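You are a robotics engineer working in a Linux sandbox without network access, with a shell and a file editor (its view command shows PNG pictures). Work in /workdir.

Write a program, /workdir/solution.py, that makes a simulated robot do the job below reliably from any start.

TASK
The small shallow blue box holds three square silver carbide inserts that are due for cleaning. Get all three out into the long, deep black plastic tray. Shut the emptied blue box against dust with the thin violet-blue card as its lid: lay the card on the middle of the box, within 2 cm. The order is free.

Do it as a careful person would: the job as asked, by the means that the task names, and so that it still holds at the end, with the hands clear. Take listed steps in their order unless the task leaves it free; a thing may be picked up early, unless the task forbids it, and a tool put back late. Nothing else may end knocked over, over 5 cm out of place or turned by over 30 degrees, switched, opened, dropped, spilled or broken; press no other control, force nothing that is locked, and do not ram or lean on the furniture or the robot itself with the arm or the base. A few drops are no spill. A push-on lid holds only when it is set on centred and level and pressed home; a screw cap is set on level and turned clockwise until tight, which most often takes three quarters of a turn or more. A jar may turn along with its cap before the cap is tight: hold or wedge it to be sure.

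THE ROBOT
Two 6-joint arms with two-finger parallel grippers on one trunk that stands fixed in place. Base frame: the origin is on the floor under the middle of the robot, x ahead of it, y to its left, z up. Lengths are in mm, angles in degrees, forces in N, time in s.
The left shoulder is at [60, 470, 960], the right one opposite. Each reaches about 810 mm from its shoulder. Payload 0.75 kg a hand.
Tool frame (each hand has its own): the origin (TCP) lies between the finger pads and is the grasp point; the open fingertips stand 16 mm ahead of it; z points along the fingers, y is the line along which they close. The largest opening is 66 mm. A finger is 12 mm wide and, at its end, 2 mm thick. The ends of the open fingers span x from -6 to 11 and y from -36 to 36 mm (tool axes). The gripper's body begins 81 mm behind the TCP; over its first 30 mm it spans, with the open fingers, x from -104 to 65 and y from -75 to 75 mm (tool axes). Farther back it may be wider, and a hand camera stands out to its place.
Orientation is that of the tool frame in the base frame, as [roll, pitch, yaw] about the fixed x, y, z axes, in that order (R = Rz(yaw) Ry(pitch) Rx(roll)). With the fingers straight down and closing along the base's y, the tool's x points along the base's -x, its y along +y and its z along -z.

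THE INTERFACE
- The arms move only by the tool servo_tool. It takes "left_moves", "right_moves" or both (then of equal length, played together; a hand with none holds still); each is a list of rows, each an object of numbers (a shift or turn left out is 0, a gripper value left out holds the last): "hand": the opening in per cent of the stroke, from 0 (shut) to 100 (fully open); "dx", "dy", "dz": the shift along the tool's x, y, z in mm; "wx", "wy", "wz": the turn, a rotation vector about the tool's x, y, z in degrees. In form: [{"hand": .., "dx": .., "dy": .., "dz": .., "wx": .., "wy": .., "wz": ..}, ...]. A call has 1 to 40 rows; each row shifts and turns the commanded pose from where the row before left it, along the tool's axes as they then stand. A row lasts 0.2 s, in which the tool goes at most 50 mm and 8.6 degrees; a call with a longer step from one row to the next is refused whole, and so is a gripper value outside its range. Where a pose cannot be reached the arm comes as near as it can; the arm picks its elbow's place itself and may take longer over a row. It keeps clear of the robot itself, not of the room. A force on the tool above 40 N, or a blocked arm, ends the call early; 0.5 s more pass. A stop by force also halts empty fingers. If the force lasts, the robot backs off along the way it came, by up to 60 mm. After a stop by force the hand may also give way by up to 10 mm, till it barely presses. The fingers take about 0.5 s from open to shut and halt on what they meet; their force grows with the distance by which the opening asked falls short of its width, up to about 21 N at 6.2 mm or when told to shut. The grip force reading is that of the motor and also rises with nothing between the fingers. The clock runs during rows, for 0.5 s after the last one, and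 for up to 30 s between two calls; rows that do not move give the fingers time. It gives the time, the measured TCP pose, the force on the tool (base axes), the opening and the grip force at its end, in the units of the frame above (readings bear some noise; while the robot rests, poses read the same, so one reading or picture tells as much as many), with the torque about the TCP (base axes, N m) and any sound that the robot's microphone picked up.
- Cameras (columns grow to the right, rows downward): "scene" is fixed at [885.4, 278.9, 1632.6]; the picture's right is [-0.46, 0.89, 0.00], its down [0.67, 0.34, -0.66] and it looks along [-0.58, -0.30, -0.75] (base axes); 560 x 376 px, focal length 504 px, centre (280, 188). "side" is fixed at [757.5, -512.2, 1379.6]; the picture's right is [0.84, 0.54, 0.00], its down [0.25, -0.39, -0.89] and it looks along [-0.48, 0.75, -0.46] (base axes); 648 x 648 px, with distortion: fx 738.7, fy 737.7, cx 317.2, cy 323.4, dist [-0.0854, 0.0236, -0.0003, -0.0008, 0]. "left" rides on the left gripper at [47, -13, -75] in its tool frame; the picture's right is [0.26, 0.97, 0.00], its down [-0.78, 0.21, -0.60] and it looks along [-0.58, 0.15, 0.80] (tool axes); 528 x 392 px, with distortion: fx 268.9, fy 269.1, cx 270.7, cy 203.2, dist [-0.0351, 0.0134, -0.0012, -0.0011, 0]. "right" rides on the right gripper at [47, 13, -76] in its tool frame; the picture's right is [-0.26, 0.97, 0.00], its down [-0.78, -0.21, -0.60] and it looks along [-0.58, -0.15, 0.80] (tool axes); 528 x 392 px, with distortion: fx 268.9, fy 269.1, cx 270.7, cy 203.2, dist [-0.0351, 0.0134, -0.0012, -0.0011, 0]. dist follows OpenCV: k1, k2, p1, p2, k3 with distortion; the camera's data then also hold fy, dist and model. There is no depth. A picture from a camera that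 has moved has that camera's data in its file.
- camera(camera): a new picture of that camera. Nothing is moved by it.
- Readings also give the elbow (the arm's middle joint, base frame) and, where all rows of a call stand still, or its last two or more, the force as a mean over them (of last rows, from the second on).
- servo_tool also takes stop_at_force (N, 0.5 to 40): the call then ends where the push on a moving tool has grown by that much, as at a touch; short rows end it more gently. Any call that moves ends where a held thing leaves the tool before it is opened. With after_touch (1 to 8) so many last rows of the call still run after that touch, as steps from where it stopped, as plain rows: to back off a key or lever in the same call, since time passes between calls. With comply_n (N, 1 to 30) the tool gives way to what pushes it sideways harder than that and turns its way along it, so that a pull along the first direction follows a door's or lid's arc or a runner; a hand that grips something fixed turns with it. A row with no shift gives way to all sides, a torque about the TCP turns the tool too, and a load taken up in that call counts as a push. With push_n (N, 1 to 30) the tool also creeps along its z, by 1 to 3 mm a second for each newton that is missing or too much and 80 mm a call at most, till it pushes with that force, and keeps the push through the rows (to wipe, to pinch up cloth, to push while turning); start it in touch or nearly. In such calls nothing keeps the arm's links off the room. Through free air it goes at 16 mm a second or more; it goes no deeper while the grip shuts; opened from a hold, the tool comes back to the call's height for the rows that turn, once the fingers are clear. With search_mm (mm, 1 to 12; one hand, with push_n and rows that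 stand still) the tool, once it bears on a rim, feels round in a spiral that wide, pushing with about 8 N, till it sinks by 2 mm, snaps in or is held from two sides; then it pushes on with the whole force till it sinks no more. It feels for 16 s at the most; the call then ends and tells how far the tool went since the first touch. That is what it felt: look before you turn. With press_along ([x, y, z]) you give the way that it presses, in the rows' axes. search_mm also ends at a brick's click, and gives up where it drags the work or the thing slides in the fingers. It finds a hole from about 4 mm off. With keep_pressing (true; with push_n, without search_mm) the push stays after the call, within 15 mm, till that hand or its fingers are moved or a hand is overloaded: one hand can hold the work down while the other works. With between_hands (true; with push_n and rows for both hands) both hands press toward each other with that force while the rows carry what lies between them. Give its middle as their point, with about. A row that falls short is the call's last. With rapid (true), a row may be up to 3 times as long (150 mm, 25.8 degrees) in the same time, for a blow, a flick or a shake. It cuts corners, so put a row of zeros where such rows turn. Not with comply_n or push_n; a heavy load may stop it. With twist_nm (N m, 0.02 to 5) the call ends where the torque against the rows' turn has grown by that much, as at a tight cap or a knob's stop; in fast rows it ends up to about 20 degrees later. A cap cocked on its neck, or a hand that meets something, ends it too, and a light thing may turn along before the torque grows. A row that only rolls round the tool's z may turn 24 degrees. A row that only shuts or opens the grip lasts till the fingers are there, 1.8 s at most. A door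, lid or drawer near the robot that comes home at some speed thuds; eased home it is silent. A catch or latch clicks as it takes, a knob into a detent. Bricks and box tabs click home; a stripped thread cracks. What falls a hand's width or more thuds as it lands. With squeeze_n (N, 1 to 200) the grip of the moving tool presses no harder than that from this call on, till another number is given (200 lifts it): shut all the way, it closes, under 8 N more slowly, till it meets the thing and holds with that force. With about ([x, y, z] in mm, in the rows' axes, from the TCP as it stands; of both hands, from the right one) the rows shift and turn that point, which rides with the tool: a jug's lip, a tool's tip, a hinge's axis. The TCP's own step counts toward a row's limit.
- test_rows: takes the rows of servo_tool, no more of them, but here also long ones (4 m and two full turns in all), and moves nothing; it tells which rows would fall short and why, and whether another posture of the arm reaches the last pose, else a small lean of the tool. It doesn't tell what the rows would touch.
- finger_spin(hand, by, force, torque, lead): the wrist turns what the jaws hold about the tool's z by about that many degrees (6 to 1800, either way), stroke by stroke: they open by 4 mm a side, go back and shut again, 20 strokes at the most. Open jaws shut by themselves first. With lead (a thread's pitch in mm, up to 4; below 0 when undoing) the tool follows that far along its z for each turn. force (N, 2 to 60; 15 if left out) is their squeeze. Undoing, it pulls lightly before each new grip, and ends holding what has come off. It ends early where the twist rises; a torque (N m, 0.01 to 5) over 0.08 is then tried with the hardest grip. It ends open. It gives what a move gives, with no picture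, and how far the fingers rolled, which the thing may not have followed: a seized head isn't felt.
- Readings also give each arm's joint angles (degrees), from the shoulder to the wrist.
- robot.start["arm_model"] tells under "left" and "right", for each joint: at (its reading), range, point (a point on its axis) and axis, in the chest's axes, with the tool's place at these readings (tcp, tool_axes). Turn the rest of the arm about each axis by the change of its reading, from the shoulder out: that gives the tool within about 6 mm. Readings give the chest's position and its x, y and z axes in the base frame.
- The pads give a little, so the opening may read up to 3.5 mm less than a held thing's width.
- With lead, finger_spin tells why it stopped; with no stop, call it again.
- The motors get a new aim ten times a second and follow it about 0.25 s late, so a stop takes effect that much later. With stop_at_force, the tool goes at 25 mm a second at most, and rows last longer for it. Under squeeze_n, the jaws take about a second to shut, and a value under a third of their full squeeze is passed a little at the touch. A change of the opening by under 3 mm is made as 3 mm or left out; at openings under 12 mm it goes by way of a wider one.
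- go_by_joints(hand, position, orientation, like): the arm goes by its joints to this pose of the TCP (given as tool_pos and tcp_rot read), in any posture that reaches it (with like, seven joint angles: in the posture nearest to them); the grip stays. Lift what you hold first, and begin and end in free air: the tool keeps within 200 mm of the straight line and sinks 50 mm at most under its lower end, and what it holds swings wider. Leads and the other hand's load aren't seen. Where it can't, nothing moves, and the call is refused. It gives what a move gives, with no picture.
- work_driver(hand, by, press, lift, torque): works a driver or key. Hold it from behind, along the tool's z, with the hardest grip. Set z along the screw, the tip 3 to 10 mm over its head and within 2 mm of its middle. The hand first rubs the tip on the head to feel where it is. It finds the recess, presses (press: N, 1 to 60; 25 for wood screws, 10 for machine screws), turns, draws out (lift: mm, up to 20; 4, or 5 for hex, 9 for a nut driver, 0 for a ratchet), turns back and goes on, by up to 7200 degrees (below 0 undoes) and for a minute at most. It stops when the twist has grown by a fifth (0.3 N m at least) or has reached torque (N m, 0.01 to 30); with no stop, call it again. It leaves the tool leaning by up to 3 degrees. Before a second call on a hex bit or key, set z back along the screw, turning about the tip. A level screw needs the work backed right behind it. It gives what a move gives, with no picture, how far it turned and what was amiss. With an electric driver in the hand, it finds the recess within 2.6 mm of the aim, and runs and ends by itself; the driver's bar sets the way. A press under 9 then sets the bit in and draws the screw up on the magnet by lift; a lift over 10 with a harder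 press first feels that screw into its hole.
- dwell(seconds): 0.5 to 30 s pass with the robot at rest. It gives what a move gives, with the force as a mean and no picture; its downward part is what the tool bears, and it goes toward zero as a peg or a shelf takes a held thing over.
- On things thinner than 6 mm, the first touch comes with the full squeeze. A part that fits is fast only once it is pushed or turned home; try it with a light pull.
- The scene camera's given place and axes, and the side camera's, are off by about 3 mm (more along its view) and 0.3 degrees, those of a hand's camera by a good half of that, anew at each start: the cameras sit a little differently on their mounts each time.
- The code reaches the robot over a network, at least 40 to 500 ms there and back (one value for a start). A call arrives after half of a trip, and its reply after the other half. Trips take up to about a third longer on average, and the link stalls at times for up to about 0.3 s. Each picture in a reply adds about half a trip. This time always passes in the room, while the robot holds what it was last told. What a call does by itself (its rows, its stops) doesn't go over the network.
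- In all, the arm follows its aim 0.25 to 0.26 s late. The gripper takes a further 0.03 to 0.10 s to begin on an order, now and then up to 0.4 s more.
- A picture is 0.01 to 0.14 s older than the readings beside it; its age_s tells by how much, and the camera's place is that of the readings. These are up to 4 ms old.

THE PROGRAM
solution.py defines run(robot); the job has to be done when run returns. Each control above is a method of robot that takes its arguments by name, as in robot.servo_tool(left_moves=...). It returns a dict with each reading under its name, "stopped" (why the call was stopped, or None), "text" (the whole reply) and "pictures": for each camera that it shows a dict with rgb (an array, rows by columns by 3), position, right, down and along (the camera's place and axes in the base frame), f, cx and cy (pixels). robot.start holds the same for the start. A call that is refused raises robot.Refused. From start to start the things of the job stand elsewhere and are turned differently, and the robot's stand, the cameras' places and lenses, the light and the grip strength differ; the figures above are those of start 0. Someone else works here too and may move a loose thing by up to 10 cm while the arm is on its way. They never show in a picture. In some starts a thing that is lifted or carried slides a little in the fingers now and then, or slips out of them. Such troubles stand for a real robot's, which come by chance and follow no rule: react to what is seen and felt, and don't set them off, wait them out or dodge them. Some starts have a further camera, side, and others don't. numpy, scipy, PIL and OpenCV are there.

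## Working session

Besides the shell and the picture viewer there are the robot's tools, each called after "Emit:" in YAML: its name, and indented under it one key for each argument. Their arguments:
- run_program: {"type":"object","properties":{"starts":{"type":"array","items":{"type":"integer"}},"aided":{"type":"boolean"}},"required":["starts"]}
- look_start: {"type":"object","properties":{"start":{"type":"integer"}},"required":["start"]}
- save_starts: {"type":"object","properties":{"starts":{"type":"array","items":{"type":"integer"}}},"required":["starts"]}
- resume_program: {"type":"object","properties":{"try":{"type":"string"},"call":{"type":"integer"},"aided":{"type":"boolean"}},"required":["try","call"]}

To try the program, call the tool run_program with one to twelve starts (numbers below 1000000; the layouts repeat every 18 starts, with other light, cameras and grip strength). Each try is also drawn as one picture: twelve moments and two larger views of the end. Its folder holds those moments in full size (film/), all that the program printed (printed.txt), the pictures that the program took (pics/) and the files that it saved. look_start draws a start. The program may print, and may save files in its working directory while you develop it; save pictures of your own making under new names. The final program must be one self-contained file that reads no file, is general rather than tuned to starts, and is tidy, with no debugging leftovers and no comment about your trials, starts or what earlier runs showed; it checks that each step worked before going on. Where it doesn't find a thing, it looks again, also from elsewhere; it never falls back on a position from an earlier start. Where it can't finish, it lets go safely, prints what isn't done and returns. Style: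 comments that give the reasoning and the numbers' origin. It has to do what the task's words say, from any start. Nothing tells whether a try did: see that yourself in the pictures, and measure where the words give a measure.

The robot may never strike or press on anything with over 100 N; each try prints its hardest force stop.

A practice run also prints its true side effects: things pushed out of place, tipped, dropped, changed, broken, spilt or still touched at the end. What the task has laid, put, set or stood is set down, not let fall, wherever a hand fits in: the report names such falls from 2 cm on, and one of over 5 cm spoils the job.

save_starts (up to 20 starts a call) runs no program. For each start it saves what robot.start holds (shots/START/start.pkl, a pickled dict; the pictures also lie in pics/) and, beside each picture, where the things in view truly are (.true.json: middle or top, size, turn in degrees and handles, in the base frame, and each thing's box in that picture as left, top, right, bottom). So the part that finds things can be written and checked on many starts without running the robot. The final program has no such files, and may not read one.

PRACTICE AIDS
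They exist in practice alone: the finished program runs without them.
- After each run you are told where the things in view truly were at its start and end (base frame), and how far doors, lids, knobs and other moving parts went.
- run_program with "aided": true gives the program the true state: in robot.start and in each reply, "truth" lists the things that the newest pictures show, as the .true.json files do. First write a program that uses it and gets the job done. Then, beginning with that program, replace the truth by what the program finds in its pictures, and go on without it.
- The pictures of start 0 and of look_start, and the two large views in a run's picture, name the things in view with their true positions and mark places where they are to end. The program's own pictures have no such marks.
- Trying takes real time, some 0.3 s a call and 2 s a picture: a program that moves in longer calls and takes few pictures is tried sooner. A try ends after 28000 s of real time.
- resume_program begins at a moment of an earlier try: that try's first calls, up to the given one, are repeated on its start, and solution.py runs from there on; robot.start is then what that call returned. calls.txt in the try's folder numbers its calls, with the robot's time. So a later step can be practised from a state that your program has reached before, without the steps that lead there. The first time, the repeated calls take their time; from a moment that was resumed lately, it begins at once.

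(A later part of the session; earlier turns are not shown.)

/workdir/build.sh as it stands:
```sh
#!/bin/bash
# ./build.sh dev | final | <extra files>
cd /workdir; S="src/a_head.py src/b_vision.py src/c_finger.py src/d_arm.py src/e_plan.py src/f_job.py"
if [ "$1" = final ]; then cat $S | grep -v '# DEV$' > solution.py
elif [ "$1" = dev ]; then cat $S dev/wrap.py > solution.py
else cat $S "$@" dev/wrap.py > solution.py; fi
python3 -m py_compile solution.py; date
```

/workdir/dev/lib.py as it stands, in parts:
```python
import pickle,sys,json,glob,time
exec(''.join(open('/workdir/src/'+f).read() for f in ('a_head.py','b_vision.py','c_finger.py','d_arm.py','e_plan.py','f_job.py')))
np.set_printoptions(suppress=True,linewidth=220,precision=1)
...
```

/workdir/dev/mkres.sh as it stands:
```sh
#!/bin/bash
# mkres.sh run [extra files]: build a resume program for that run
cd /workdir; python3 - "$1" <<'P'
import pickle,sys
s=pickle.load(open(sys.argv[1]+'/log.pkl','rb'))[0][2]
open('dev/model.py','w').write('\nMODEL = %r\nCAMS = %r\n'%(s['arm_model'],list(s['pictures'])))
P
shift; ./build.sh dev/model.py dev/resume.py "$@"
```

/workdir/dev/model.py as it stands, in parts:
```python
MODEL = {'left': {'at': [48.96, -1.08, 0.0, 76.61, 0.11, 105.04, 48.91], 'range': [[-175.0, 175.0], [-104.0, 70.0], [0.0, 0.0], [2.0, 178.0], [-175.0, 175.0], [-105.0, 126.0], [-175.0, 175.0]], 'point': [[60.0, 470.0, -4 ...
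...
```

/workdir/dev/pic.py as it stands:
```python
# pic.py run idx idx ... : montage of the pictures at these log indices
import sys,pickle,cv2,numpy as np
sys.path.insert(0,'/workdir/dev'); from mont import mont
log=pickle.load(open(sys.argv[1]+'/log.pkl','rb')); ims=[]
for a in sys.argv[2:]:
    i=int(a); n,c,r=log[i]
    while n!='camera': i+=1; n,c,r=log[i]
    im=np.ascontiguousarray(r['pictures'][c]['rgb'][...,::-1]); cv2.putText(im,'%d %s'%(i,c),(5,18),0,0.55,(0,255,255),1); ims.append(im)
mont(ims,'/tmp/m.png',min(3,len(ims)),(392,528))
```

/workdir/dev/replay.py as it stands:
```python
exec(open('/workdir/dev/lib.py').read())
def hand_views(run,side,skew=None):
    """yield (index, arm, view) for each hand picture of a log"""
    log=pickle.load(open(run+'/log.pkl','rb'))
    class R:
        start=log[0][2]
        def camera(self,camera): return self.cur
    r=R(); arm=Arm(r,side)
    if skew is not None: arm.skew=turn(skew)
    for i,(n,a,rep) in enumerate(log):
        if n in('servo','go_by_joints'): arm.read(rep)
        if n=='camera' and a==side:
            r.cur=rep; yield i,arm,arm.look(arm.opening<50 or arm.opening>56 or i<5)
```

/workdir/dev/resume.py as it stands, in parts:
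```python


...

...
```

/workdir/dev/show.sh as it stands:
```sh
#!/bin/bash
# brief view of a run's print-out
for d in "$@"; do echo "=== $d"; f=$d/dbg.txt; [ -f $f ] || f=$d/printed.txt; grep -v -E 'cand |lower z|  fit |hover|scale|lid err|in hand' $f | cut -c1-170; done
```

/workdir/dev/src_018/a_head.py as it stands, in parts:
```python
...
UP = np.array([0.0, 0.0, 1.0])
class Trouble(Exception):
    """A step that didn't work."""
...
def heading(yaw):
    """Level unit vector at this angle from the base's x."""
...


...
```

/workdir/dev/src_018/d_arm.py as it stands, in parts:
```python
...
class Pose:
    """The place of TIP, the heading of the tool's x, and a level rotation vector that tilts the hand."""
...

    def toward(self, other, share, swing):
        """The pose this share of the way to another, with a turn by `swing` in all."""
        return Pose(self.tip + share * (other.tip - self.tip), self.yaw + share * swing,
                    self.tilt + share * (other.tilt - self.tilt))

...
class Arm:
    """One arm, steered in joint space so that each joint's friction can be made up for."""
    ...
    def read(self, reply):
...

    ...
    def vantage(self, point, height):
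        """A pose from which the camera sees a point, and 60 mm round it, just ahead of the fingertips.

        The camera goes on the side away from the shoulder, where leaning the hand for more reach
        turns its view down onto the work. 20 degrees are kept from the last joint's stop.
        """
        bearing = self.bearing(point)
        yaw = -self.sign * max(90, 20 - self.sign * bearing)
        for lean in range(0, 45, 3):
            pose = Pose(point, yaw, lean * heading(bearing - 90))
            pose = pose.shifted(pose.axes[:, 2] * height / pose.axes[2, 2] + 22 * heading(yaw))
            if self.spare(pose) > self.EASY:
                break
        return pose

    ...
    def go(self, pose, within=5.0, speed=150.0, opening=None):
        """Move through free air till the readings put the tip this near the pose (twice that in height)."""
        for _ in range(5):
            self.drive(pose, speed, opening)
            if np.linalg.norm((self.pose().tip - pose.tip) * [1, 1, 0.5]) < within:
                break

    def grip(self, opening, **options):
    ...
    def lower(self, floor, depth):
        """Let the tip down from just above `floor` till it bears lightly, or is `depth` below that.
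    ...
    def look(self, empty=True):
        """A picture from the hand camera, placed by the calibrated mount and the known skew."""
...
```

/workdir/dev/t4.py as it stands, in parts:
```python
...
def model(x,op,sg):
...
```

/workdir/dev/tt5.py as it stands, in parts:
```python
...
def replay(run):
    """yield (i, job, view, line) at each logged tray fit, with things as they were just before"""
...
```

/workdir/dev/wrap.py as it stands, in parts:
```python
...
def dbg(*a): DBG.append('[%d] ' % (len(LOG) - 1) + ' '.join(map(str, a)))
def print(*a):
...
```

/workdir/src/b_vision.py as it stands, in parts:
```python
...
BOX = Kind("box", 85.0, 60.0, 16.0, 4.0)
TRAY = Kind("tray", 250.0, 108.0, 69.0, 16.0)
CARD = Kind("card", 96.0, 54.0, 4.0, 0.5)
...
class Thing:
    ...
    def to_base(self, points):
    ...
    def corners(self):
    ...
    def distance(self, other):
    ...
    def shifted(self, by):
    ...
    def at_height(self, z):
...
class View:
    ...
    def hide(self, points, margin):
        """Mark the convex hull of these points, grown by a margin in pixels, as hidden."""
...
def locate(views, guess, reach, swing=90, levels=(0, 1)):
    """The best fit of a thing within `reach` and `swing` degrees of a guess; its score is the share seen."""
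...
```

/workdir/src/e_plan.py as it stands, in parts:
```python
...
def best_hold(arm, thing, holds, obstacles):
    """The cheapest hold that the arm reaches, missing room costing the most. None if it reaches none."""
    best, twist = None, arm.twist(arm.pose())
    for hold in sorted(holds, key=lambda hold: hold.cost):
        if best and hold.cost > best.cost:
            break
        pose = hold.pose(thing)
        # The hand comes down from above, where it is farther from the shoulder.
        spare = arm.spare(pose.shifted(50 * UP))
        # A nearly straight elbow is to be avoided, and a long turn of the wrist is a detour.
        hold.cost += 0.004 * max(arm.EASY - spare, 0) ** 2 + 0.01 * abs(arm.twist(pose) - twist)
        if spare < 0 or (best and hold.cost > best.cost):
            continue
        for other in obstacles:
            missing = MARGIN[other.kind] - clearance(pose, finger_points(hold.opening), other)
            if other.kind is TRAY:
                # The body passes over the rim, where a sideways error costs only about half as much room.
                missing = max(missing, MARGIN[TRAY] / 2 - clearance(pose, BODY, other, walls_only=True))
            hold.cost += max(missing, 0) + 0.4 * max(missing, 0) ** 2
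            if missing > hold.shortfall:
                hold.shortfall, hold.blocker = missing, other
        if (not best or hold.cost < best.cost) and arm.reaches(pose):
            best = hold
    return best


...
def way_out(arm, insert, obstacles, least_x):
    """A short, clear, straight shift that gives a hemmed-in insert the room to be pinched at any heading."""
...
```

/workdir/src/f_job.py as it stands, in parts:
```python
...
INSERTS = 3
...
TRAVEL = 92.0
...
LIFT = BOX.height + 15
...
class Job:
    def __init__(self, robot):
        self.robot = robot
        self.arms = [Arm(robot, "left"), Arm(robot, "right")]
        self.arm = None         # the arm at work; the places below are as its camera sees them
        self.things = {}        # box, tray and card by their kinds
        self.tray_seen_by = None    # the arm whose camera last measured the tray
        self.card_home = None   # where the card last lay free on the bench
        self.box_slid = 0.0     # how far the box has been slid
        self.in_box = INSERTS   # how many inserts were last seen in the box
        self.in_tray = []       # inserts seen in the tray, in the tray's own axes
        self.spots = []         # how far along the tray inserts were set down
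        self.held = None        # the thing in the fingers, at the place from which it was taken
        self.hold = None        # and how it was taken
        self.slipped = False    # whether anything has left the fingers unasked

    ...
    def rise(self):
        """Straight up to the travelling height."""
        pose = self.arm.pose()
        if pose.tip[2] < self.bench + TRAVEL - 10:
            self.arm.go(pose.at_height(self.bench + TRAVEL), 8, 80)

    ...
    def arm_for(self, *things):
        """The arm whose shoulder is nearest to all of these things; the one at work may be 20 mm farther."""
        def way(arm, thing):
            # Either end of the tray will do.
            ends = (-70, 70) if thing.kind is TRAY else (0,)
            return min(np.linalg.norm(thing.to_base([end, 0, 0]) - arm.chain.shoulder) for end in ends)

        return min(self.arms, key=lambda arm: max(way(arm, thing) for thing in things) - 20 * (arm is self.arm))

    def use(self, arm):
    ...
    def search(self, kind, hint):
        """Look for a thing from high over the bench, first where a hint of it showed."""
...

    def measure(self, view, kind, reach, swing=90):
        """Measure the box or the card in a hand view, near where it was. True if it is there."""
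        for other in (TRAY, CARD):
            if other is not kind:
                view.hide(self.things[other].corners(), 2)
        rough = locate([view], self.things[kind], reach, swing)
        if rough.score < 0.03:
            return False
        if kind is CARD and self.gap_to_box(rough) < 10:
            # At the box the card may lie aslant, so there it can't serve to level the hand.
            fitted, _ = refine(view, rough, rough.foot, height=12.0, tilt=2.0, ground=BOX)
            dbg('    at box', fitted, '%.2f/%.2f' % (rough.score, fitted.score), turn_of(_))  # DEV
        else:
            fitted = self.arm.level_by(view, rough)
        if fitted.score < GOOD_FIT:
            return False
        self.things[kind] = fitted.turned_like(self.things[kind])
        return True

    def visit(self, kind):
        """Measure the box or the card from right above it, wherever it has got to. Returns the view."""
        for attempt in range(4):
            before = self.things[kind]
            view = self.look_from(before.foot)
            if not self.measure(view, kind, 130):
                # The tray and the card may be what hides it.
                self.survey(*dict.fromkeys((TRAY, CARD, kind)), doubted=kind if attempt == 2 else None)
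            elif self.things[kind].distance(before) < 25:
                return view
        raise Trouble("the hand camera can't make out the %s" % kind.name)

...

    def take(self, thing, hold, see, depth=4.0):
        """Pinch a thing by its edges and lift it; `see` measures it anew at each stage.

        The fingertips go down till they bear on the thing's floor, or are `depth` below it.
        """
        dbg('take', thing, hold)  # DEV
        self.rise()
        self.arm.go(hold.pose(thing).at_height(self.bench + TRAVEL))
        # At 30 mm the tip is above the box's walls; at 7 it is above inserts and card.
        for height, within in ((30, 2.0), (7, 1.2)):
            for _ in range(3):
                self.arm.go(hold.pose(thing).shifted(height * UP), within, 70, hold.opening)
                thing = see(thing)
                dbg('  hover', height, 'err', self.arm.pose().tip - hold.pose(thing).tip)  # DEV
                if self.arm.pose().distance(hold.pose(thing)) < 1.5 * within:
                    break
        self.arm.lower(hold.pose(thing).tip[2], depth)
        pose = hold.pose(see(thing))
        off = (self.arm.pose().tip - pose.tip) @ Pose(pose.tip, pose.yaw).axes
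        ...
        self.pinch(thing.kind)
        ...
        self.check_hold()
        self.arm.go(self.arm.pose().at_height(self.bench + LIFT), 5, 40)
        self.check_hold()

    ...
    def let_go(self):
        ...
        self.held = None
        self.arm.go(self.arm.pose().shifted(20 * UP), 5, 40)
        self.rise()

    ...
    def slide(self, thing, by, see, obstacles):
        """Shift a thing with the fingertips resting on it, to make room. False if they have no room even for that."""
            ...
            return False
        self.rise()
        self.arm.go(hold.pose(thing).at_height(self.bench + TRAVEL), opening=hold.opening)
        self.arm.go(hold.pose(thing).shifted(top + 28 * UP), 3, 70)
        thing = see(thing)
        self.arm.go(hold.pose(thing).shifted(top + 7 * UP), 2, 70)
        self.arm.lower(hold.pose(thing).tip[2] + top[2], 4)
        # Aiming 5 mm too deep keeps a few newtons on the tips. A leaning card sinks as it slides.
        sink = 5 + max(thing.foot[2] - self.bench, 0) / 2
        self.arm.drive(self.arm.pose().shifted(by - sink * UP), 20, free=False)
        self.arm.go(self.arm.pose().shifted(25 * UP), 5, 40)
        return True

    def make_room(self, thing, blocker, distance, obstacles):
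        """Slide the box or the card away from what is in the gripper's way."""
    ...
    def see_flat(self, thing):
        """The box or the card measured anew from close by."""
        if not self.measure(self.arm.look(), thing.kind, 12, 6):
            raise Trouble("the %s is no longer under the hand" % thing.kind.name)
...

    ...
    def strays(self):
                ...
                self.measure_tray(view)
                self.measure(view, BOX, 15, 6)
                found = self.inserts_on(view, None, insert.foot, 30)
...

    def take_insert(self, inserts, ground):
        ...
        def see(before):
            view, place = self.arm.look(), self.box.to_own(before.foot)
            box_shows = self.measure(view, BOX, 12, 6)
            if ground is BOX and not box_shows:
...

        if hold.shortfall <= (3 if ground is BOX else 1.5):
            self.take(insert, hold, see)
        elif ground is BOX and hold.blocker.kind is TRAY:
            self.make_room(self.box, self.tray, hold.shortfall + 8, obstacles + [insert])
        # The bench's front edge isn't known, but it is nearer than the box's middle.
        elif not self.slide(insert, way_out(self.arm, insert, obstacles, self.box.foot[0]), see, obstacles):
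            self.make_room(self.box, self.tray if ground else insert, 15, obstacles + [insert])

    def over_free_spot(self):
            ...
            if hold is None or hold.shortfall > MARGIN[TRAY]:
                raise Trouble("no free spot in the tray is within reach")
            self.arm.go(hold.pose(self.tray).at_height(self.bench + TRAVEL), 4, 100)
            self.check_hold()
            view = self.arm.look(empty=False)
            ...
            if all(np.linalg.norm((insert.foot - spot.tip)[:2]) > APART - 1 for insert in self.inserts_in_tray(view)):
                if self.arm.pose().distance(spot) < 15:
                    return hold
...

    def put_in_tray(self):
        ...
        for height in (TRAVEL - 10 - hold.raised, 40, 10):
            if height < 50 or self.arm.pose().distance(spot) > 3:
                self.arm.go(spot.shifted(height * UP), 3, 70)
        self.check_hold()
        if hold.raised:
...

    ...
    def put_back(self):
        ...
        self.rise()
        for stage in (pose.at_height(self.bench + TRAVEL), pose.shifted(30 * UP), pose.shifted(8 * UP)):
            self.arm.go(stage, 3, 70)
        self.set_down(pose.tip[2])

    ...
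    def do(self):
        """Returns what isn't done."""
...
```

```bash
cd /workdir && cat > dev/ed.py <<'E'
def sub(f,a,b):
    s=open(f).read(); assert s.count(a)==1,(f,a,s.count(a)); open(f,'w').write(s.replace(a,b))
H,V,C,A,P,J=['/workdir/src/'+n+'.py' for n in 'a_head b_vision c_finger d_arm e_plan f_job'.split()]
E
python3 - <<'E'
exec(open('dev/ed.py').read())
sub(A,'''    def toward(self, other''','''    def backed(self, height):
        """The pose drawn back along the fingers till the tip is this much higher."""
        return self.shifted(self.axes[:, 2] * height / self.axes[2, 2])

    def approach(self, height):
        """A pose this high on the way down to this one. The fingers taper, so the way along them has
        the most room; only the last 10 mm, where the floor is felt for, are straight down."""
        return self.shifted(min(height, 10) * UP).backed(max(height - 10, 0))

    def toward(self, other''')
sub(A,'''            pose = Pose(point, yaw, lean * heading(bearing - 90))
            pose = pose.shifted(pose.axes[:, 2] * height / pose.axes[2, 2] + 22 * heading(yaw))
''','''            pose = Pose(point + 22 * heading(yaw), yaw, lean * heading(bearing - 90)).backed(height)
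''')
sub(A,'''            if np.linalg.norm((self.pose().tip - pose.tip) * [1, 1, 0.5]) < within:
                break
''','''            error = self.pose().tip - pose.tip
            if np.linalg.norm(error * [1, 1, 0.5]) < within:
                break
            # Friction leaves the tip a few millimetres high at most.
            if error[2] > within + 12:
                raise Trouble("the hand has come down on something")
''')
sub(P,'''        # The hand comes down from above, where it is farther from the shoulder.
        spare = arm.spare(pose.shifted(50 * UP))
''','''        spare = min(arm.spare(pose), arm.spare(pose.approach(50)))
''')
sub(J,'''        """Straight up to the travelling height."""''','''        """Back along the fingers to the travelling height."""''')
sub(J,"self.arm.go(pose.at_height(self.bench + TRAVEL), 8, 80)","self.arm.go(pose.backed(self.bench + TRAVEL - pose.tip[2]), 8, 80)")
sub(J,'''        self.arm.go(hold.pose(thing).at_height(self.bench + TRAVEL))
''','''        self.arm.go(hold.pose(thing).approach(TRAVEL))
''')
sub(J,'''                self.arm.go(hold.pose(thing).shifted(height * UP), within, 70, hold.opening)
''','''                self.arm.go(hold.pose(thing).approach(height), within, 70, hold.opening)
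''')
sub(J,"self.arm.pose().tip - hold.pose(thing).tip)  # DEV","self.arm.pose().tip - hold.pose(thing).approach(height).tip)  # DEV")
sub(J,"if self.arm.pose().distance(hold.pose(thing)) < 1.5 * within:","if self.arm.pose().distance(hold.pose(thing).approach(height)) < 1.5 * within:")
sub(J,"def take(self, thing, hold, see, depth=4.0):","def take(self, thing, hold, see, depth=7.0):")
sub(J,"self.arm.go(self.arm.pose().at_height(self.bench + LIFT), 5, 40)","self.arm.go(self.arm.pose().approach(self.bench + LIFT - pose.tip[2]), 5, 40)")
sub(J,"self.arm.go(self.arm.pose().shifted(20 * UP), 5, 40)","self.arm.go(self.arm.pose().approach(20), 5, 40)")
sub(J,'''        self.arm.go(hold.pose(thing).at_height(self.bench + TRAVEL), opening=hold.opening)
        self.arm.go(hold.pose(thing).shifted(top + 28 * UP), 3, 70)
        thing = see(thing)
        self.arm.go(hold.pose(thing).shifted(top + 7 * UP), 2, 70)
        self.arm.lower(hold.pose(thing).tip[2] + top[2], 4)
''','''        self.arm.go(hold.pose(thing).shifted(top).approach(TRAVEL), opening=hold.opening)
        self.arm.go(hold.pose(thing).shifted(top).approach(28), 3, 70)
        pose = hold.pose(see(thing)).shifted(top)
        self.arm.go(pose.approach(7), 1.5, 70)
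        self.arm.lower(pose.tip[2], 6)
''')
sub(J,"self.arm.go(self.arm.pose().shifted(25 * UP), 5, 40)","self.arm.go(self.arm.pose().approach(25), 5, 40)")
sub(J,'''                raise Trouble("no free spot in the tray is within reach")
            self.arm.go(hold.pose(self.tray).at_height(self.bench + TRAVEL), 4, 100)
''','''                self.outreached = self.arm
                raise Trouble("no free spot in the tray is within reach")
            self.arm.go(hold.pose(self.tray).approach(TRAVEL - hold.raised), 4, 100)
''')
sub(J,"if self.arm.pose().distance(spot) < 15:","if self.arm.pose().distance(spot.approach(TRAVEL - hold.raised)) < 15:")
sub(J,'''            if height < 50 or self.arm.pose().distance(spot) > 3:
                self.arm.go(spot.shifted(height * UP), 3, 70)
''','''            if height < 50 or self.arm.pose().distance(spot.approach(height)) > 3:
                self.arm.go(spot.approach(height), 3, 70)
''')
sub(J,'''        for stage in (pose.at_height(self.bench + TRAVEL), pose.shifted(30 * UP), pose.shifted(8 * UP)):
            self.arm.go(stage, 3, 70)
''','''        for height in (TRAVEL, 30, 8):
            self.arm.go(pose.approach(height), 3, 70)
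''')
sub(J,'''        def way(arm, thing):
            # Either end of the tray will do.
            ends = (-70, 70) if thing.kind is TRAY else (0,)
            return min(np.linalg.norm(thing.to_base([end, 0, 0]) - arm.chain.shoulder) for end in ends)
''','''        def way(arm, thing):
            if thing.kind is TRAY and arm is self.outreached:
                return np.inf
            # Either end of the tray will do.
            ends = (-70, 70) if thing.kind is TRAY else (0,)
            return min(np.linalg.norm(thing.to_base([end, 0, 0]) - arm.chain.shoulder) for end in ends)
''')
sub(J,'''        self.card_home = None ''','''        self.outreached = None  # the arm that last found no free spot in the tray within its reach
        self.card_home = None ''')
E
dev/mkres.sh runs/018_start18
```

```text
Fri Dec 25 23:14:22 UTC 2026
```

Emit:
resume_program:
  try: "018_start18"
  call: 130

```text
start 18: the program ran to its end; ended at 404 s after 168 calls; force stops 0; side effects: none; picture: runs/020_start18/film.png
truly, at the start (base frame, mm): carbide insert middle [440.0, 6.0, 885.0], turned -90.0 degrees; green wet grinder trough middle [560.0, 30.0, 914.0], turned 0.0 degrees; carbide insert middle [445.0, 45.0, 885.0], turned -90.0 degrees; carbide insert middle [440.0, 30.0, 885.0], turned -90.0 degrees; diamond hone card middle [528.0, 228.0, 882.0], turned -90.0 degrees; insert tray middle [440.0, 30.0, 888.0], turned -90.0 degrees; beech blank middle [474.0, -230.0, 900.0], turned -85.0 degrees; wax tin lid middle [604.0, -250.0, 916.0], turned -90.0 degrees; wax tin middle [604.0, -250.0, 899.0], turned -90.0 degrees
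truly, at the end (base frame, mm): carbide insert middle [589.0, 98.0, 887.0], turned 84.0 degrees; green wet grinder trough middle [566.0, 29.0, 914.0], turned -1.0 degrees; carbide insert middle [587.0, 52.0, 885.0], turned -177.0 degrees; carbide insert middle [576.0, 85.0, 885.0], turned -91.0 degrees; diamond hone card middle [528.0, 228.0, 882.0], turned -90.0 degrees; insert tray middle [438.0, 25.0, 888.0], turned -90.0 degrees; beech blank middle [474.0, -230.0, 900.0], turned -85.0 degrees; wax tin lid middle [604.0, -250.0, 916.0], turned -90.0 degrees
[48] Trying again: the insert isn't in the fingers
[104] Trying again: the insert isn't in the fingers
[168] undone []
```

Emit:
resume_program:
  try: "018_start18"
  call: 275

```text
start 18: the program ran to its end; ended at 538 s after 127 calls; force stops 0; side effects: none; picture: runs/021_start18/film.png
truly, at the start (base frame, mm): carbide insert middle [440.0, 6.0, 885.0], turned -90.0 degrees; green wet grinder trough middle [560.0, 30.0, 914.0], turned 0.0 degrees; carbide insert middle [445.0, 45.0, 885.0], turned -90.0 degrees; carbide insert middle [440.0, 30.0, 885.0], turned -90.0 degrees; diamond hone card middle [528.0, 228.0, 882.0], turned -90.0 degrees; insert tray middle [440.0, 30.0, 888.0], turned -90.0 degrees; beech blank middle [474.0, -230.0, 900.0], turned -85.0 degrees; wax tin lid middle [604.0, -250.0, 916.0], turned -90.0 degrees; wax tin middle [604.0, -250.0, 899.0], turned -90.0 degrees
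truly, at the end (base frame, mm): carbide insert middle [602.0, 96.0, 885.0], turned 79.0 degrees; green wet grinder trough middle [579.0, 26.0, 914.0], turned -2.0 degrees; carbide insert middle [601.0, 71.0, 887.0], turned -84.0 degrees; carbide insert middle [590.0, 81.0, 885.0], turned -92.0 degrees; diamond hone card middle [528.0, 228.0, 882.0], turned -90.0 degrees; insert tray middle [433.0, 26.0, 888.0], turned -87.0 degrees; beech blank middle [474.0, -230.0, 900.0], turned -85.0 degrees; wax tin lid middle [604.0, -250.0, 916.0], turned -90.0 degrees
[47] Trying again: the hand has come down on something
[127] undone []
```

```bash
cd /workdir && dev/show.sh runs/020_start18 runs/021_start18 | grep -v -E 'survey|tray tray' | uniq | cut -c1-200 | awk '/in tray/{l=$0;next} {if(l&&/drop|undone/)print l; l=""; print}'; sed -n '/take insert/,/Trying/p' runs/021_start18/dbg.txt | grep -E 'hover|lower|slide' | head -20
```

```text
=== runs/020_start18
[26] take insert at (486.2, 84.2, 880.6), turned 38.4 hold(op 20 turn 270 lean 35 roll 3 shift [3. 0.] up 0 cost 6.8 short 0.4 tray)
[46]   down: off [ 2.6 -1.  -4.3] tilt [ 0.6 -1.1  0. ]
[48]   grip 3.6
[48] Trying again: the insert isn't in the fingers
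[72] take insert at (500.7, 93.7, 879.5), turned 18.7 hold(op 23 turn 180 lean -30 roll 0 shift [-0.3  0. ] up 0 cost 6.4 short 0.8 tray)
[102]   down: off [-2.8  1.9 -0.7] tilt [5.1 2.2 0. ]
[104]   grip 0.0
[104] Trying again: the insert isn't in the fingers
[127] take insert at (504.0, 105.3, 878.6), turned 2.0 hold(op 23 turn 180 lean -25 roll 0 shift [-1.6  0. ] up 0 cost 3.5 short 0.2 tray)
[146]   down: off [ 0.4 -0.4 -1. ] tilt [0.4 0.3 0. ]
[148]   grip 13.9
[150] drop hold(op 22 turn 180 lean -25 roll -20 shift [20.  18.7] up 8 cost 14.3 short 0.3 tray) [587.9  54.6 893.7]
[154]     relocated tray at (565.1, 27.9, 879.9), turned -91.5 0.91
[167]     in tray [insert at (588.1, 59.5, 883.8), turned 3.3, insert at (590.5, 105.4, 883.8), turned 85.4, insert at (577.4, 91.8, 883.8), turned -0.6] 3
[168] undone []
=== runs/021_start18
[32] take insert at (509.5, 67.6, 879.5), turned 40.6 hold(op 20 turn 270 lean 35 roll 3 shift [1. 0.] up 0 cost 9.1 short 1.0 tray)
[47] Trying again: the hand has come down on something
[75] take insert at (502.2, 58.7, 879.2), turned 42.8 hold(op 23 turn 270 lean 30 roll 0 shift [2.3 0. ] up 0 cost 3.8 short 0.2 tray)
[95]   down: off [  4.    1.4 -19.3] tilt [-1.1 -1.4  0. ]
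[97]   grip 13.9
[101] drop hold(op 22 turn 0 lean 20 roll 20 shift [-35.  -18.7] up 8 cost 17.5 short 0.0 None) [600.2  74.1 893.2]
[126]     in tray [insert at (603.5, 100.6, 883.9), turned 78.5, insert at (591.4, 85.8, 883.9), turned -2.8, insert at (602.9, 75.6, 883.9), turned 4.9] 3
[127] undone []
[35]   hover 30 err [-0.8 -0.6  5.4]
[40]   hover 7 err [ 4.3 11.6 10.5]
[46]   hover 7 err [ 5.5  3.5 14.2]
[79]   hover 30 err [-1.2  2.2  1.6]
[81]   hover 7 err [ 4.1 10.5  9.9]
[87]   hover 7 err [ 1.  -5.1 10.7]
[93]   hover 7 err [ 1.6 -4.1 12.1]
[94]       lower z-floor 19.1 [503.6  47.7] lag 2.02 2.03
[113]       lower z-floor 16.1 [609.4  66.6] lag 1.50 1.65
[114]       lower z-floor 16.2 [609.5  66.4] lag 1.57 1.73
[115]       lower z-floor 16.3 [609.6  66.3] lag 1.63 1.79
[116]       lower z-floor 16.3 [609.8  66.1] lag 1.70 1.74
```

```bash
cd /workdir && sed -n '/\[75\] take/,/\[101\]/p' runs/021_start18/dbg.txt | grep -v scale | cut -c1-150; cat > dev/poses.py <<'E'
exec(open('/workdir/dev/replay.py').read())
log=pickle.load(open(sys.argv[1]+'/log.pkl','rb')); side=sys.argv[2]
class R: start=dict(log[0][2])
if 'arm_model' not in R.start:
    exec(open('/workdir/dev/model.py').read()); R.start=dict(log[1][2]); R.start['arm_model']=MODEL
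a=Arm(R,side)
for i in range(int(sys.argv[3]),int(sys.argv[4])):
    n,k,r=log[i]
    if n=='camera': continue
    a.read(r); p=a.pose(); print(i,n[:5],p.tip,round(p.yaw),p.tilt[:2],r[side+'_ft_force'],r[side+'_wrist_torque'],r[side+'_joint angles'],r[side+'_opening'])
E
python3 dev/poses.py runs/021_start18 left 76 102; python3 dev/pic.py runs/021_start18 79 81 87 93 95 101
```

```text
[75] take insert at (502.2, 58.7, 879.2), turned 42.8 hold(op 23 turn 270 lean 30 roll 0 shift [2.3 0. ] up 0 cost 3.8 short 0.2 tray)
[79]     fit box at (433.5, 29.5, 875.8), turned -87.2 0.31/0.90 [ 0.1 -2.3 -0. ]
[79]       cand insert at (503.4, 57.9, 875.8), turned 40.0 15 -> [503.4  58.1 875.8] 42 1.0
[79]   hover 30 err [-1.2  2.2  1.6]
[81]     fit box at (429.0, 19.6, 865.7), turned -87.1 0.22/0.98 [-0.  -2.3 -0. ]
[81]       cand insert at (502.5, 56.6, 865.7), turned 40.0 15 -> [502.6  56.7 865.7] 43 0.98
[81]   hover 7 err [ 4.1 10.5  9.9]
[87]     fit box at (428.7, 18.9, 862.6), turned -87.1 0.14/0.93 [-0.1 -2.3  0. ]
[87]       cand insert at (500.7, 53.6, 862.6), turned 40.0 12 -> [500.6  54.3 862.6] 42 0.91
[87]   hover 7 err [ 1.  -5.1 10.7]
[93]     fit box at (428.2, 17.1, 861.2), turned -87.2 0.18/0.93 [-0.1 -2.4  0. ]
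[93]       cand insert at (501.0, 53.1, 861.2), turned 40.0 11 -> [500.6  53.6 861.2] 41 1.0
[93]   hover 7 err [ 1.6 -4.1 12.1]
[94]       lower z-floor 19.1 [503.6  47.7] lag 2.02 2.03
[95]     fit box at (428.1, 16.9, 861.0), turned -87.2 0.20/0.93 [-0.2 -2.4  0. ]
[95]       cand insert at (500.5, 53.3, 861.0), turned 40.0 11 -> [500.6  53.5 861. ] 41 0.96
[95]   down: off [  4.    1.4 -19.3] tilt [-1.1 -1.4  0. ]
[97]   grip 13.9
[101] drop hold(op 22 turn 0 lean 20 roll 20 shift [-35.  -18.7] up 8 cost 17.5 short 0.0 None) [600.2  74.1 893.2]
76 servo [472.1  90.7 974.1] -47 [-21.9 -18.2] [16.9, -14.4, 1.3] [0.3, 0.18, -0.06] [40.9, 20.6, 0.0, 80.5, 5.7, 50.9, 171.5] 65.6
77 servo [495.3  67.9 909.1] -46 [-22. -18.] [-10.6, 9.7, 1.2] [0.25, 0.21, -0.06] [41.1, 30.3, 0.0, 77.5, 6.5, 44.3, 171.0] 33.0
78 servo [495.5  67.1 909.6] -47 [-22.1 -18. ] [-11.1, 10.1, -0.5] [-0.01, -0.15, 0.05] [41.1, 30.4, 0.0, 77.3, 6.6, 44.4, 170.7] 23.8
80 servo [503.9  57.1 884.8] -47 [-22.1 -17.7] [-12.8, 13.0, 1.3] [0.31, 0.23, -0.04] [41.2, 34.7, 0.0, 74.7, 7.0, 42.8, 170.1] 23.8
82 servo [502.6  48.1 882.6] -48 [-22.6 -18.7] [-14.5, 16.7, 5.4] [0.21, 0.3, -0.05] [42.2, 35.3, 0.0, 74.4, 6.1, 41.3, 171.0] 23.6
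83 servo [502.8  47.8 882.4] -47 [-22.  -18.8] [-14.5, 17.2, 7.4] [-0.32, -0.13, -0.03] [42.4, 35.5, 0.0, 73.9, 5.2, 42.0, 172.3] 23.5
84 servo [502.9  47.5 882.3] -47 [-22.2 -19. ] [-4.1, 8.1, 16.1] [-0.16, -0.17, -0.09] [42.4, 35.4, 0.0, 74.2, 5.3, 41.4, 172.1] 23.5
85 servo [502.8  47.6 882.4] -47 [-22.2 -19. ] [-0.9, 6.5, 16.1] [-0.13, -0.01, -0.11] [42.4, 35.4, 0.0, 74.2, 5.3, 41.4, 172.2] 23.3
86 servo [502.6  47.5 882.4] -47 [-22.3 -18.6] [-12.6, 16.9, 14.1] [-0.24, -0.26, 0.03] [42.3, 35.5, 0.0, 74.0, 5.7, 41.7, 171.8] 23.1
88 servo [503.1  47.5 882.2] -48 [-23.7 -18.6] [4.2, -6.5, 22.2] [0.39, -0.04, 0.08] [41.9, 35.2, 0.0, 75.0, 7.7, 40.3, 169.7] 23.6
89 servo [503.1  47.5 882.3] -48 [-23.7 -18.6] [-5.6, 2.0, 17.3] [-0.32, -0.39, 0.26] [41.9, 35.1, 0.0, 75.0, 7.7, 40.3, 169.6] 23.6
90 servo [503.2  47.8 882.3] -48 [-23.5 -18.7] [2.3, -4.9, 17.8] [-0.44, -0.04, 0.04] [41.9, 35.1, 0.0, 75.1, 7.4, 40.2, 169.6] 24.1
91 servo [503.2  47.9 882.2] -48 [-23.5 -18.8] [12.2, -15.1, 20.2] [-0.07, 0.27, -0.06] [41.9, 35.1, 0.0, 75.2, 7.4, 40.2, 169.8] 24.3
92 servo [503.2  47.8 882.4] -48 [-23.5 -18.7] [0.6, -7.3, 13.6] [-0.53, -0.55, 0.17] [41.9, 35.1, 0.0, 75.2, 7.4, 40.2, 169.8] 24.3
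94 servo [503.1  47.8 882.4] -48 [-23.6 -18.7] [0.0, -6.2, 16.4] [-0.23, -0.24, 0.1] [41.9, 35.1, 0.0, 75.2, 7.4, 40.3, 169.7] 24.1
96 servo [501.7  47.5 882.3] -48 [-23.5 -18.4] [-3.2, -3.0, 17.2] [-0.45, -0.51, 0.04] [42.0, 35.0, 0.0, 75.1, 7.6, 40.5, 169.2] 13.3
97 servo [501.8  48.  882.3] -48 [-23.4 -18.4] [-6.2, 1.2, 15.8] [-0.6, -0.44, 0.1] [41.9, 35.0, 0.0, 75.1, 7.5, 40.7, 169.2] 13.9
98 servo [494.1  66.1 901.6] -49 [-21.6 -17.3] [16.1, -15.0, -2.4] [-0.22, -0.19, 0.02] [41.2, 31.3, 0.0, 76.9, 6.6, 44.7, 169.0] 13.9
99 servo [489.2  51.9 908.5] -49 [-23.6 -17.7] [6.7, -5.6, -5.4] [0.27, 0.17, -0.04] [42.3, 31.2, 0.0, 76.5, 7.6, 43.5, 169.3] 13.9
100 servo [496.   58.1 909. ] -49 [-23.2 -18.3] [6.4, -7.6, -4.2] [0.08, 0.3, 0.02] [41.6, 31.1, 0.0, 76.4, 7.3, 43.5, 169.0] 13.9
101 servo [478.   80.4 946.2] -48 [-22.4 -18. ] [15.6, -14.6, -1.9] [-0.26, -0.21, 0.04] [41.1, 24.0, 0.0, 80.7, 6.6, 47.1, 169.6] 13.9
```

View /tmp/m.png

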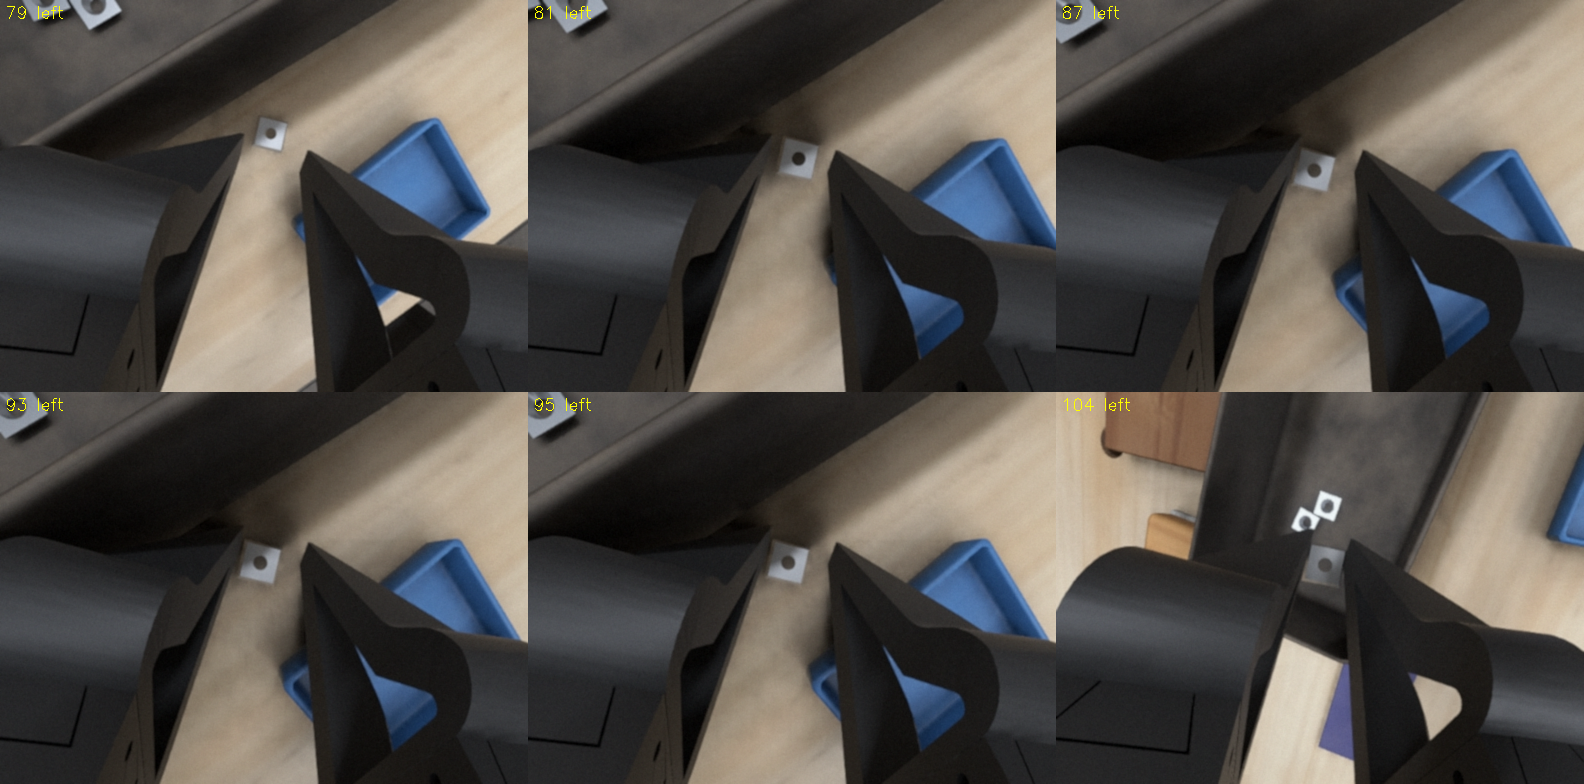

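```bash
cd /workdir && python3 - <<'E'
import re,glob,os,numpy as np
rows=[]
for d in sorted(glob.glob('runs/01[0-48]_*')+glob.glob('runs/02[01]_*')):
    f=d+'/dbg.txt' if os.path.exists(d+'/dbg.txt') else d+'/printed.txt'
    z0=None; mode=None
    for l in open(f).read().split('\n'):
        m=re.search(r'take (insert|card) at \(([^)]*)\)',l)
        if m: mode=m[1]; z0=lastz.get('box' if mode=='insert' else 'card'); zt=float(m[2].split(',')[2]); stray=mode=='insert' and zt-z0<2
        if 'grip' in l or 'Trying' in l: mode=None
        m=re.search(r'fit (box|card) at \(([^)]*)\), turned \S+ (\S+)/(\S+)',l)
        if l.startswith('[4]') or l.startswith('[6]'): lastz={}
        if m and float(m[4])>0.6:
            z=float(m[2].split(',')[2]); lastz[m[1]]=z
            if mode and z0: rows.append((mode+'S'*stray,float(m[3]),z-z0,z,d))
for k in ('insert','insertS','card'):
    for lo,hi in ((0,.15),(.15,.3),(.3,.45),(.45,.6),(.6,1.1)):
        a=np.array([(r[2],r[3]) for r in rows if r[0]==k and lo<=r[1]<hi])
        if len(a): print(k,lo,hi,len(a),'dz',np.percentile(a[:,0],[0,2,50,98,100]).round(1),'z',np.percentile(a[:,1],[0,2,50,98,100]).round(1))
E
grep -h "down: off" runs/01[01]_*/printed.txt runs/01[0148]_*/dbg.txt 2>/dev/null | sed 's/.*off \[\([^]]*\)\].*/\1/' | python3 -c "
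import sys,numpy as np
a=np.array([l.split() for l in sys.stdin],float); print(len(a)); print(np.percentile(a,[0,2,10,50,90,98,100],axis=0).round(1))"
```

```text
insert 0.45 0.6 154 dz [-2.4 -1.9  0.2  3.1  5.6] z [874.9 875.4 879.2 884.7 885.3]
insert 0.6 1.1 396 dz [-3.  -1.8  0.3  3.1  5.3] z [876.8 877.3 879.6 884.9 885.5]
insertS 0 0.15 3 dz [-16.6 -15.9   0.    0.6   0.6] z [862.6 863.1 874.5 879.  879.2]
insertS 0.15 0.3 15 dz [-20.4 -19.8  -0.1   6.4   6.4] z [859.1 859.6 881.2 882.5 882.5]
insertS 0.3 0.45 52 dz [-4.6 -3.4 -0.2  4.   5.8] z [874.9 875.9 881.2 882.6 882.9]
insertS 0.45 0.6 32 dz [-5.4 -5.2 -0.3  4.   4.2] z [875.2 875.4 881.1 882.8 882.9]
insertS 0.6 1.1 3 dz [-3.6 -3.6 -3.1  3.8  4.1] z [877.  877.  877.5 882.2 882.4]
card 0.6 1.1 214 dz [-3.6 -3.2 -0.1  4.1  4.3] z [875.5 875.8 878.5 883.6 883.7]
191
[[-3.6 -3.1 -3.8]
 [-2.3 -2.1 -2.2]
 [-1.5 -1.  -1.5]
 [ 0.   0.3 -0.9]
 [ 1.1  1.5  0. ]
 [ 2.1  2.2  5.6]
 [ 3.3  3.5  8.9]]
```

```bash
cd /workdir && grep -h -A1 -E 'make room (box|card)' runs/01[0-4]_*/dbg.txt runs/01[01]_*/printed.txt 2>/dev/null | grep -E 'fit|at box' | sed 's/.*turned [^ ]* //' | cut -c1-10 | tr '\n' ' '; echo; grep -h 'at box' runs/014*/dbg.txt | sed 's/.*turned [^ ]* //' | cut -c1-10 | tr '\n' ' '
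python3 - <<'E'
exec(open('dev/ed.py').read())
sub(J,'''    def measure(self, view, kind, reach, swing=90):
        """Measure the box or the card in a hand view, near where it was. True if it is there."""
        for other in (TRAY, CARD):
            if other is not kind:
                view.hide(self.things[other].corners(), 2)
        rough = locate([view], self.things[kind], reach, swing)
        if rough.score < 0.03:
            return False
''','''    def measure(self, view, kind, fine=True):
        """Measure the box or the card in a hand view, where it was or (not `fine`) anywhere near. True if it is there."""
        for other in (TRAY, CARD):
            if other is not kind:
                view.hide(self.things[other].corners(), 2)
        rough = locate([view], self.things[kind], *((15, 6) if fine else (130,)))
        # A corner will do to steer the camera toward it, but its height shows only on about a third of it.
        if rough.score < (0.3 if fine else 0.03):
            return False
''')
sub(J,"self.measure(view, kind, 130)","self.measure(view, kind, fine=False)")
sub(J,"self.measure(self.arm.look(), thing.kind, 12, 6)","self.measure(self.arm.look(), thing.kind)")
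sub(J,"self.measure(view, BOX, 15, 6)","self.measure(view, BOX)")
sub(J,"self.measure(view, BOX, 12, 6)","self.measure(view, BOX)")
sub(J,'''        if hold.shortfall <= (3 if ground is BOX else 1.5):
            self.take(insert, hold, see)
        elif ground is BOX and hold.blocker.kind is TRAY:
            self.make_room(self.box, self.tray, hold.shortfall + 8, obstacles + [insert])
        # The bench's front edge isn't known, but it is nearer than the box's middle.
        elif not self.slide(insert, way_out(self.arm, insert, obstacles, self.box.foot[0]), see, obstacles):
            self.make_room(self.box, self.tray if ground else insert, 15, obstacles + [insert])
''','''        fits = hold.shortfall <= (3 if ground is BOX else 1.5)
        if ground is BOX and not fits and hold.blocker.kind is TRAY:
            return self.make_room(self.box, self.tray, hold.shortfall + 8, obstacles + [insert])
        # A fallen insert is hard to grip, so it is first brought into the open, unless that has just been tried.
        # The bench's front edge isn't known, but it is nearer than the box's middle.
        if not fits or (ground is None and hold.cost > 2 and not self.just_slid):
            self.just_slid = self.slide(insert, way_out(self.arm, insert, obstacles, self.box.foot[0]), see, obstacles)
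            if self.just_slid:
                return
        self.just_slid = False
        if fits:
            self.take(insert, hold, see)
        else:
            self.make_room(self.box, self.tray if ground else insert, 15, obstacles + [insert])
''')
sub(J,'''        self.in_box = INSERTS ''','''        self.just_slid = False  # whether the last thing done to an insert was to slide it
        self.in_box = INSERTS ''')
E
dev/mkres.sh runs/018_start18
```

```text
0.44/1.00  0.49/1.00  0.52/1.00  0.55/1.00  0.54/1.00  0.66/1.00  0.33/1.00  0.44/0.99  0.48/1.00  0.50/1.00  0.50/1.00  0.23/0.78  0.59/0.91  0.56/0.79  0.58/0.88  0.53/0.77  0.56/0.87  0.36/0.49  0.45/0.73  0.43/0.74  0.25/0.57  0.27/0.61  0.26/0.60  0.42/0.93  0.56/0.98  0.42/0.95  0.48/0.97  0.48/0.98  0.49/0.96  0.54/0.93  0.46/0.75  0.51/1.00  0.47/0.96  0.66/1.00  0.45/0.68  0.61/0.61  0.59/1.00  0.56/1.00  0.46/0.82  0.53/0.97  0.50/0.96  0.52/0.95  0.54/1.00  0.36/1.00  0.43/0.80  0.45/0.80  0.58/1.00  0.58/1.00  0.56/1.00  0.53/1.00  0.67/1.00  0.63/1.00  
0.81/0.82  0.46/0.82  0.43/0.69  0.68/0.99  0.53/0.97  0.76/0.80  0.50/0.96  0.90/1.00  0.91/0.99  0.93/1.00  0.93/0.99  0.61/0.83  0.56/1.00  0.53/1.00  0.50/0.98  0.90/0.98  0.53/1.00  0.52/0.99  0.51/0.97  0.76/0.83  0.69/0.97  0.52/0.95  0.61/0.93  0.54/1.00  0.90/0.99  0.94/0.99  0.93/1.00  0.93/0.99  0.91/0.79  0.67/0.99  0.75/1.00  0.72/1.00  0.73/0.98  0.64/0.96  0.85/0.91  0.43/0.80  0.50/0.69  0.45/0.80  0.68/0.99  0.92/0.99  0.96/0.98  0.92/0.98  0.67/0.97  0.82/0.95  0.77/0.94  0.74/0.95  0.73/0.97  0.88/0.96  0.64/0.95  0.92/0.96  0.95/0.98  0.94/0.99  0.65/0.88  0.80/0.95  0.79/0.95  0.82/0.93  0.94/0.87  0.68/0.98  0.82/0.99  0.79/0.99  0.75/0.99  0.68/0.97  0.78/0.99  0.77/1.00  0.75/0.99  0.91/0.90  0.68/0.95  0.55/0.98  0.61/0.91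  0.66/1.00  0.75/1.00  0.65/0.97  0.48/0.97  0.53/0.97  0.62/0.99  0.69/1.00  0.91/1.00  0.92/0.85  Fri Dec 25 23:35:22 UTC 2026
```

Emit:
resume_program:
  try: "018_start18"
  call: 130

```text
start 18: the program ran to its end; ended at 331 s after 103 calls; force stops 0; side effects: none; picture: runs/022_start18/film.png
truly, at the start (base frame, mm): carbide insert middle [440.0, 6.0, 885.0], turned -90.0 degrees; green wet grinder trough middle [560.0, 30.0, 914.0], turned 0.0 degrees; carbide insert middle [445.0, 45.0, 885.0], turned -90.0 degrees; carbide insert middle [440.0, 30.0, 885.0], turned -90.0 degrees; diamond hone card middle [528.0, 228.0, 882.0], turned -90.0 degrees; insert tray middle [440.0, 30.0, 888.0], turned -90.0 degrees; beech blank middle [474.0, -230.0, 900.0], turned -85.0 degrees; wax tin lid middle [604.0, -250.0, 916.0], turned -90.0 degrees; wax tin middle [604.0, -250.0, 899.0], turned -90.0 degrees
truly, at the end (base frame, mm): carbide insert middle [578.0, 101.0, 886.0], turned 85.0 degrees; green wet grinder trough middle [555.0, 31.0, 914.0], turned 0.0 degrees; carbide insert middle [571.0, 57.0, 885.0], turned -86.0 degrees; carbide insert middle [565.0, 87.0, 885.0], turned -88.0 degrees; diamond hone card middle [528.0, 228.0, 882.0], turned -90.0 degrees; insert tray middle [439.0, 26.0, 888.0], turned -90.0 degrees; beech blank middle [474.0, -230.0, 900.0], turned -85.0 degrees; wax tin lid middle [604.0, -250.0, 916.0], turned -90.0 degrees
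[103] undone []
```

Emit:
resume_program:
  try: "018_start18"
  call: 275

```text
start 18: the program ran to its end; ended at 660 s after 211 calls; force stops 0; side effects: none; picture: runs/023_start18/film.png
truly, at the start (base frame, mm): carbide insert middle [440.0, 6.0, 885.0], turned -90.0 degrees; green wet grinder trough middle [560.0, 30.0, 914.0], turned 0.0 degrees; carbide insert middle [445.0, 45.0, 885.0], turned -90.0 degrees; carbide insert middle [440.0, 30.0, 885.0], turned -90.0 degrees; diamond hone card middle [528.0, 228.0, 882.0], turned -90.0 degrees; insert tray middle [440.0, 30.0, 888.0], turned -90.0 degrees; beech blank middle [474.0, -230.0, 900.0], turned -85.0 degrees; wax tin lid middle [604.0, -250.0, 916.0], turned -90.0 degrees; wax tin middle [604.0, -250.0, 899.0], turned -90.0 degrees
truly, at the end (base frame, mm): carbide insert middle [595.0, 98.0, 885.0], turned 79.0 degrees; green wet grinder trough middle [574.0, 28.0, 914.0], turned -3.0 degrees; carbide insert middle [594.0, 59.0, 885.0], turned -92.0 degrees; carbide insert middle [583.0, 83.0, 885.0], turned -93.0 degrees; diamond hone card middle [528.0, 228.0, 882.0], turned -90.0 degrees; insert tray middle [436.0, 29.0, 888.0], turned -87.0 degrees; beech blank middle [474.0, -230.0, 900.0], turned -85.0 degrees; wax tin lid middle [604.0, -250.0, 916.0], turned -90.0 degrees
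[83] Trying again: the fingers came down beside the insert
[155] Trying again: a move didn't finish: stopped in row 4 (left hand): the held thing left the tool; the commanded 
[211] undone []
```

```bash
cd /workdir && dev/show.sh runs/022_start18 runs/023_start18 | grep -v -E 'survey|tray tray|in tray' | uniq | cut -c1-200
```

```text
=== runs/022_start18
[26] slide insert at (486.1, 84.5, 880.6), turned 38.6 [-24.  20.   0.] hold(op 0 turn 135 lean -15 roll 0 shift [-2.1  0. ] up 0 cost 1.8 short 0.1 tray)
[54] take insert at (468.5, 100.0, 880.5), turned 37.9 hold(op 23 turn 270 lean 20 roll 0 shift [2.9 0. ] up 0 cost 1.6 short 0.0 None)
[72]   down: off [ 0.5  1.  -3.2] tilt [1.  0.9 0. ]
[74]   grip 14.1
[76] drop hold(op 22 turn 0 lean 15 roll 20 shift [-30.  -18.7] up 0 cost 9.7 short 1.0 tray) [578.9  68.7 884.6]
[93]    DESYNC [ 0.  -4.1  1.8 -0.1 -1.1  0. ]
[103] undone []
=== runs/023_start18
[31] slide insert at (509.1, 67.7, 879.1), turned 41.6 [-28.  32.   0.] hold(op 0 turn 135 lean -25 roll 0 shift [-3.6  0. ] up 0 cost 2.8 short 0.0 None)
[59] take insert at (503.0, 74.8, 880.0), turned 40.8 hold(op 20 turn 270 lean 35 roll 0 shift [3. 0.] up 0 cost 5.4 short 0.0 None)
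[83]   down: off [  1.4  -3.9 -19.7] tilt [-1.  -0.8  0. ]
[83] Trying again: the fingers came down beside the insert
[110] slide insert at (498.2, 75.1, 880.0), turned 41.9 [-20.  28.   0.] hold(op 0 turn 270 lean 20 roll 0 shift [2.9 0. ] up 0 cost 1.6 short 0.0 None)
[139] take insert at (482.4, 94.5, 880.3), turned 40.8 hold(op 23 turn 270 lean 10 roll 0 shift [1.4 0. ] up 0 cost 0.7 short 0.0 None)
[151]   down: off [-2.   0.2 -2.2] tilt [-0.   0.3  0. ]
[153]   grip 13.9
[154]    STOPPED 154 stopped in row 4 (left hand): the held thing left the tool; the commanded pose is now the measured one
[155] Trying again: a move didn't finish: stopped in row 4 (left hand): the held thing left the tool; the commanded pose is now the measured one
[176] take insert at (481.2, 95.7, 880.3), turned 38.2 hold(op 23 turn 270 lean 10 roll 0 shift [1.4 0. ] up 0 cost 0.7 short 0.0 None)
[191]   down: off [-0.9 -0.6 -2. ] tilt [0.3 0.4 0. ]
[193]   grip 14.1
[195] drop hold(op 22 turn 0 lean 20 roll 20 shift [-30.  -18.7] up 8 cost 16.0 short 0.0 None) [598.   66.4 893.7]
[211] undone []
```

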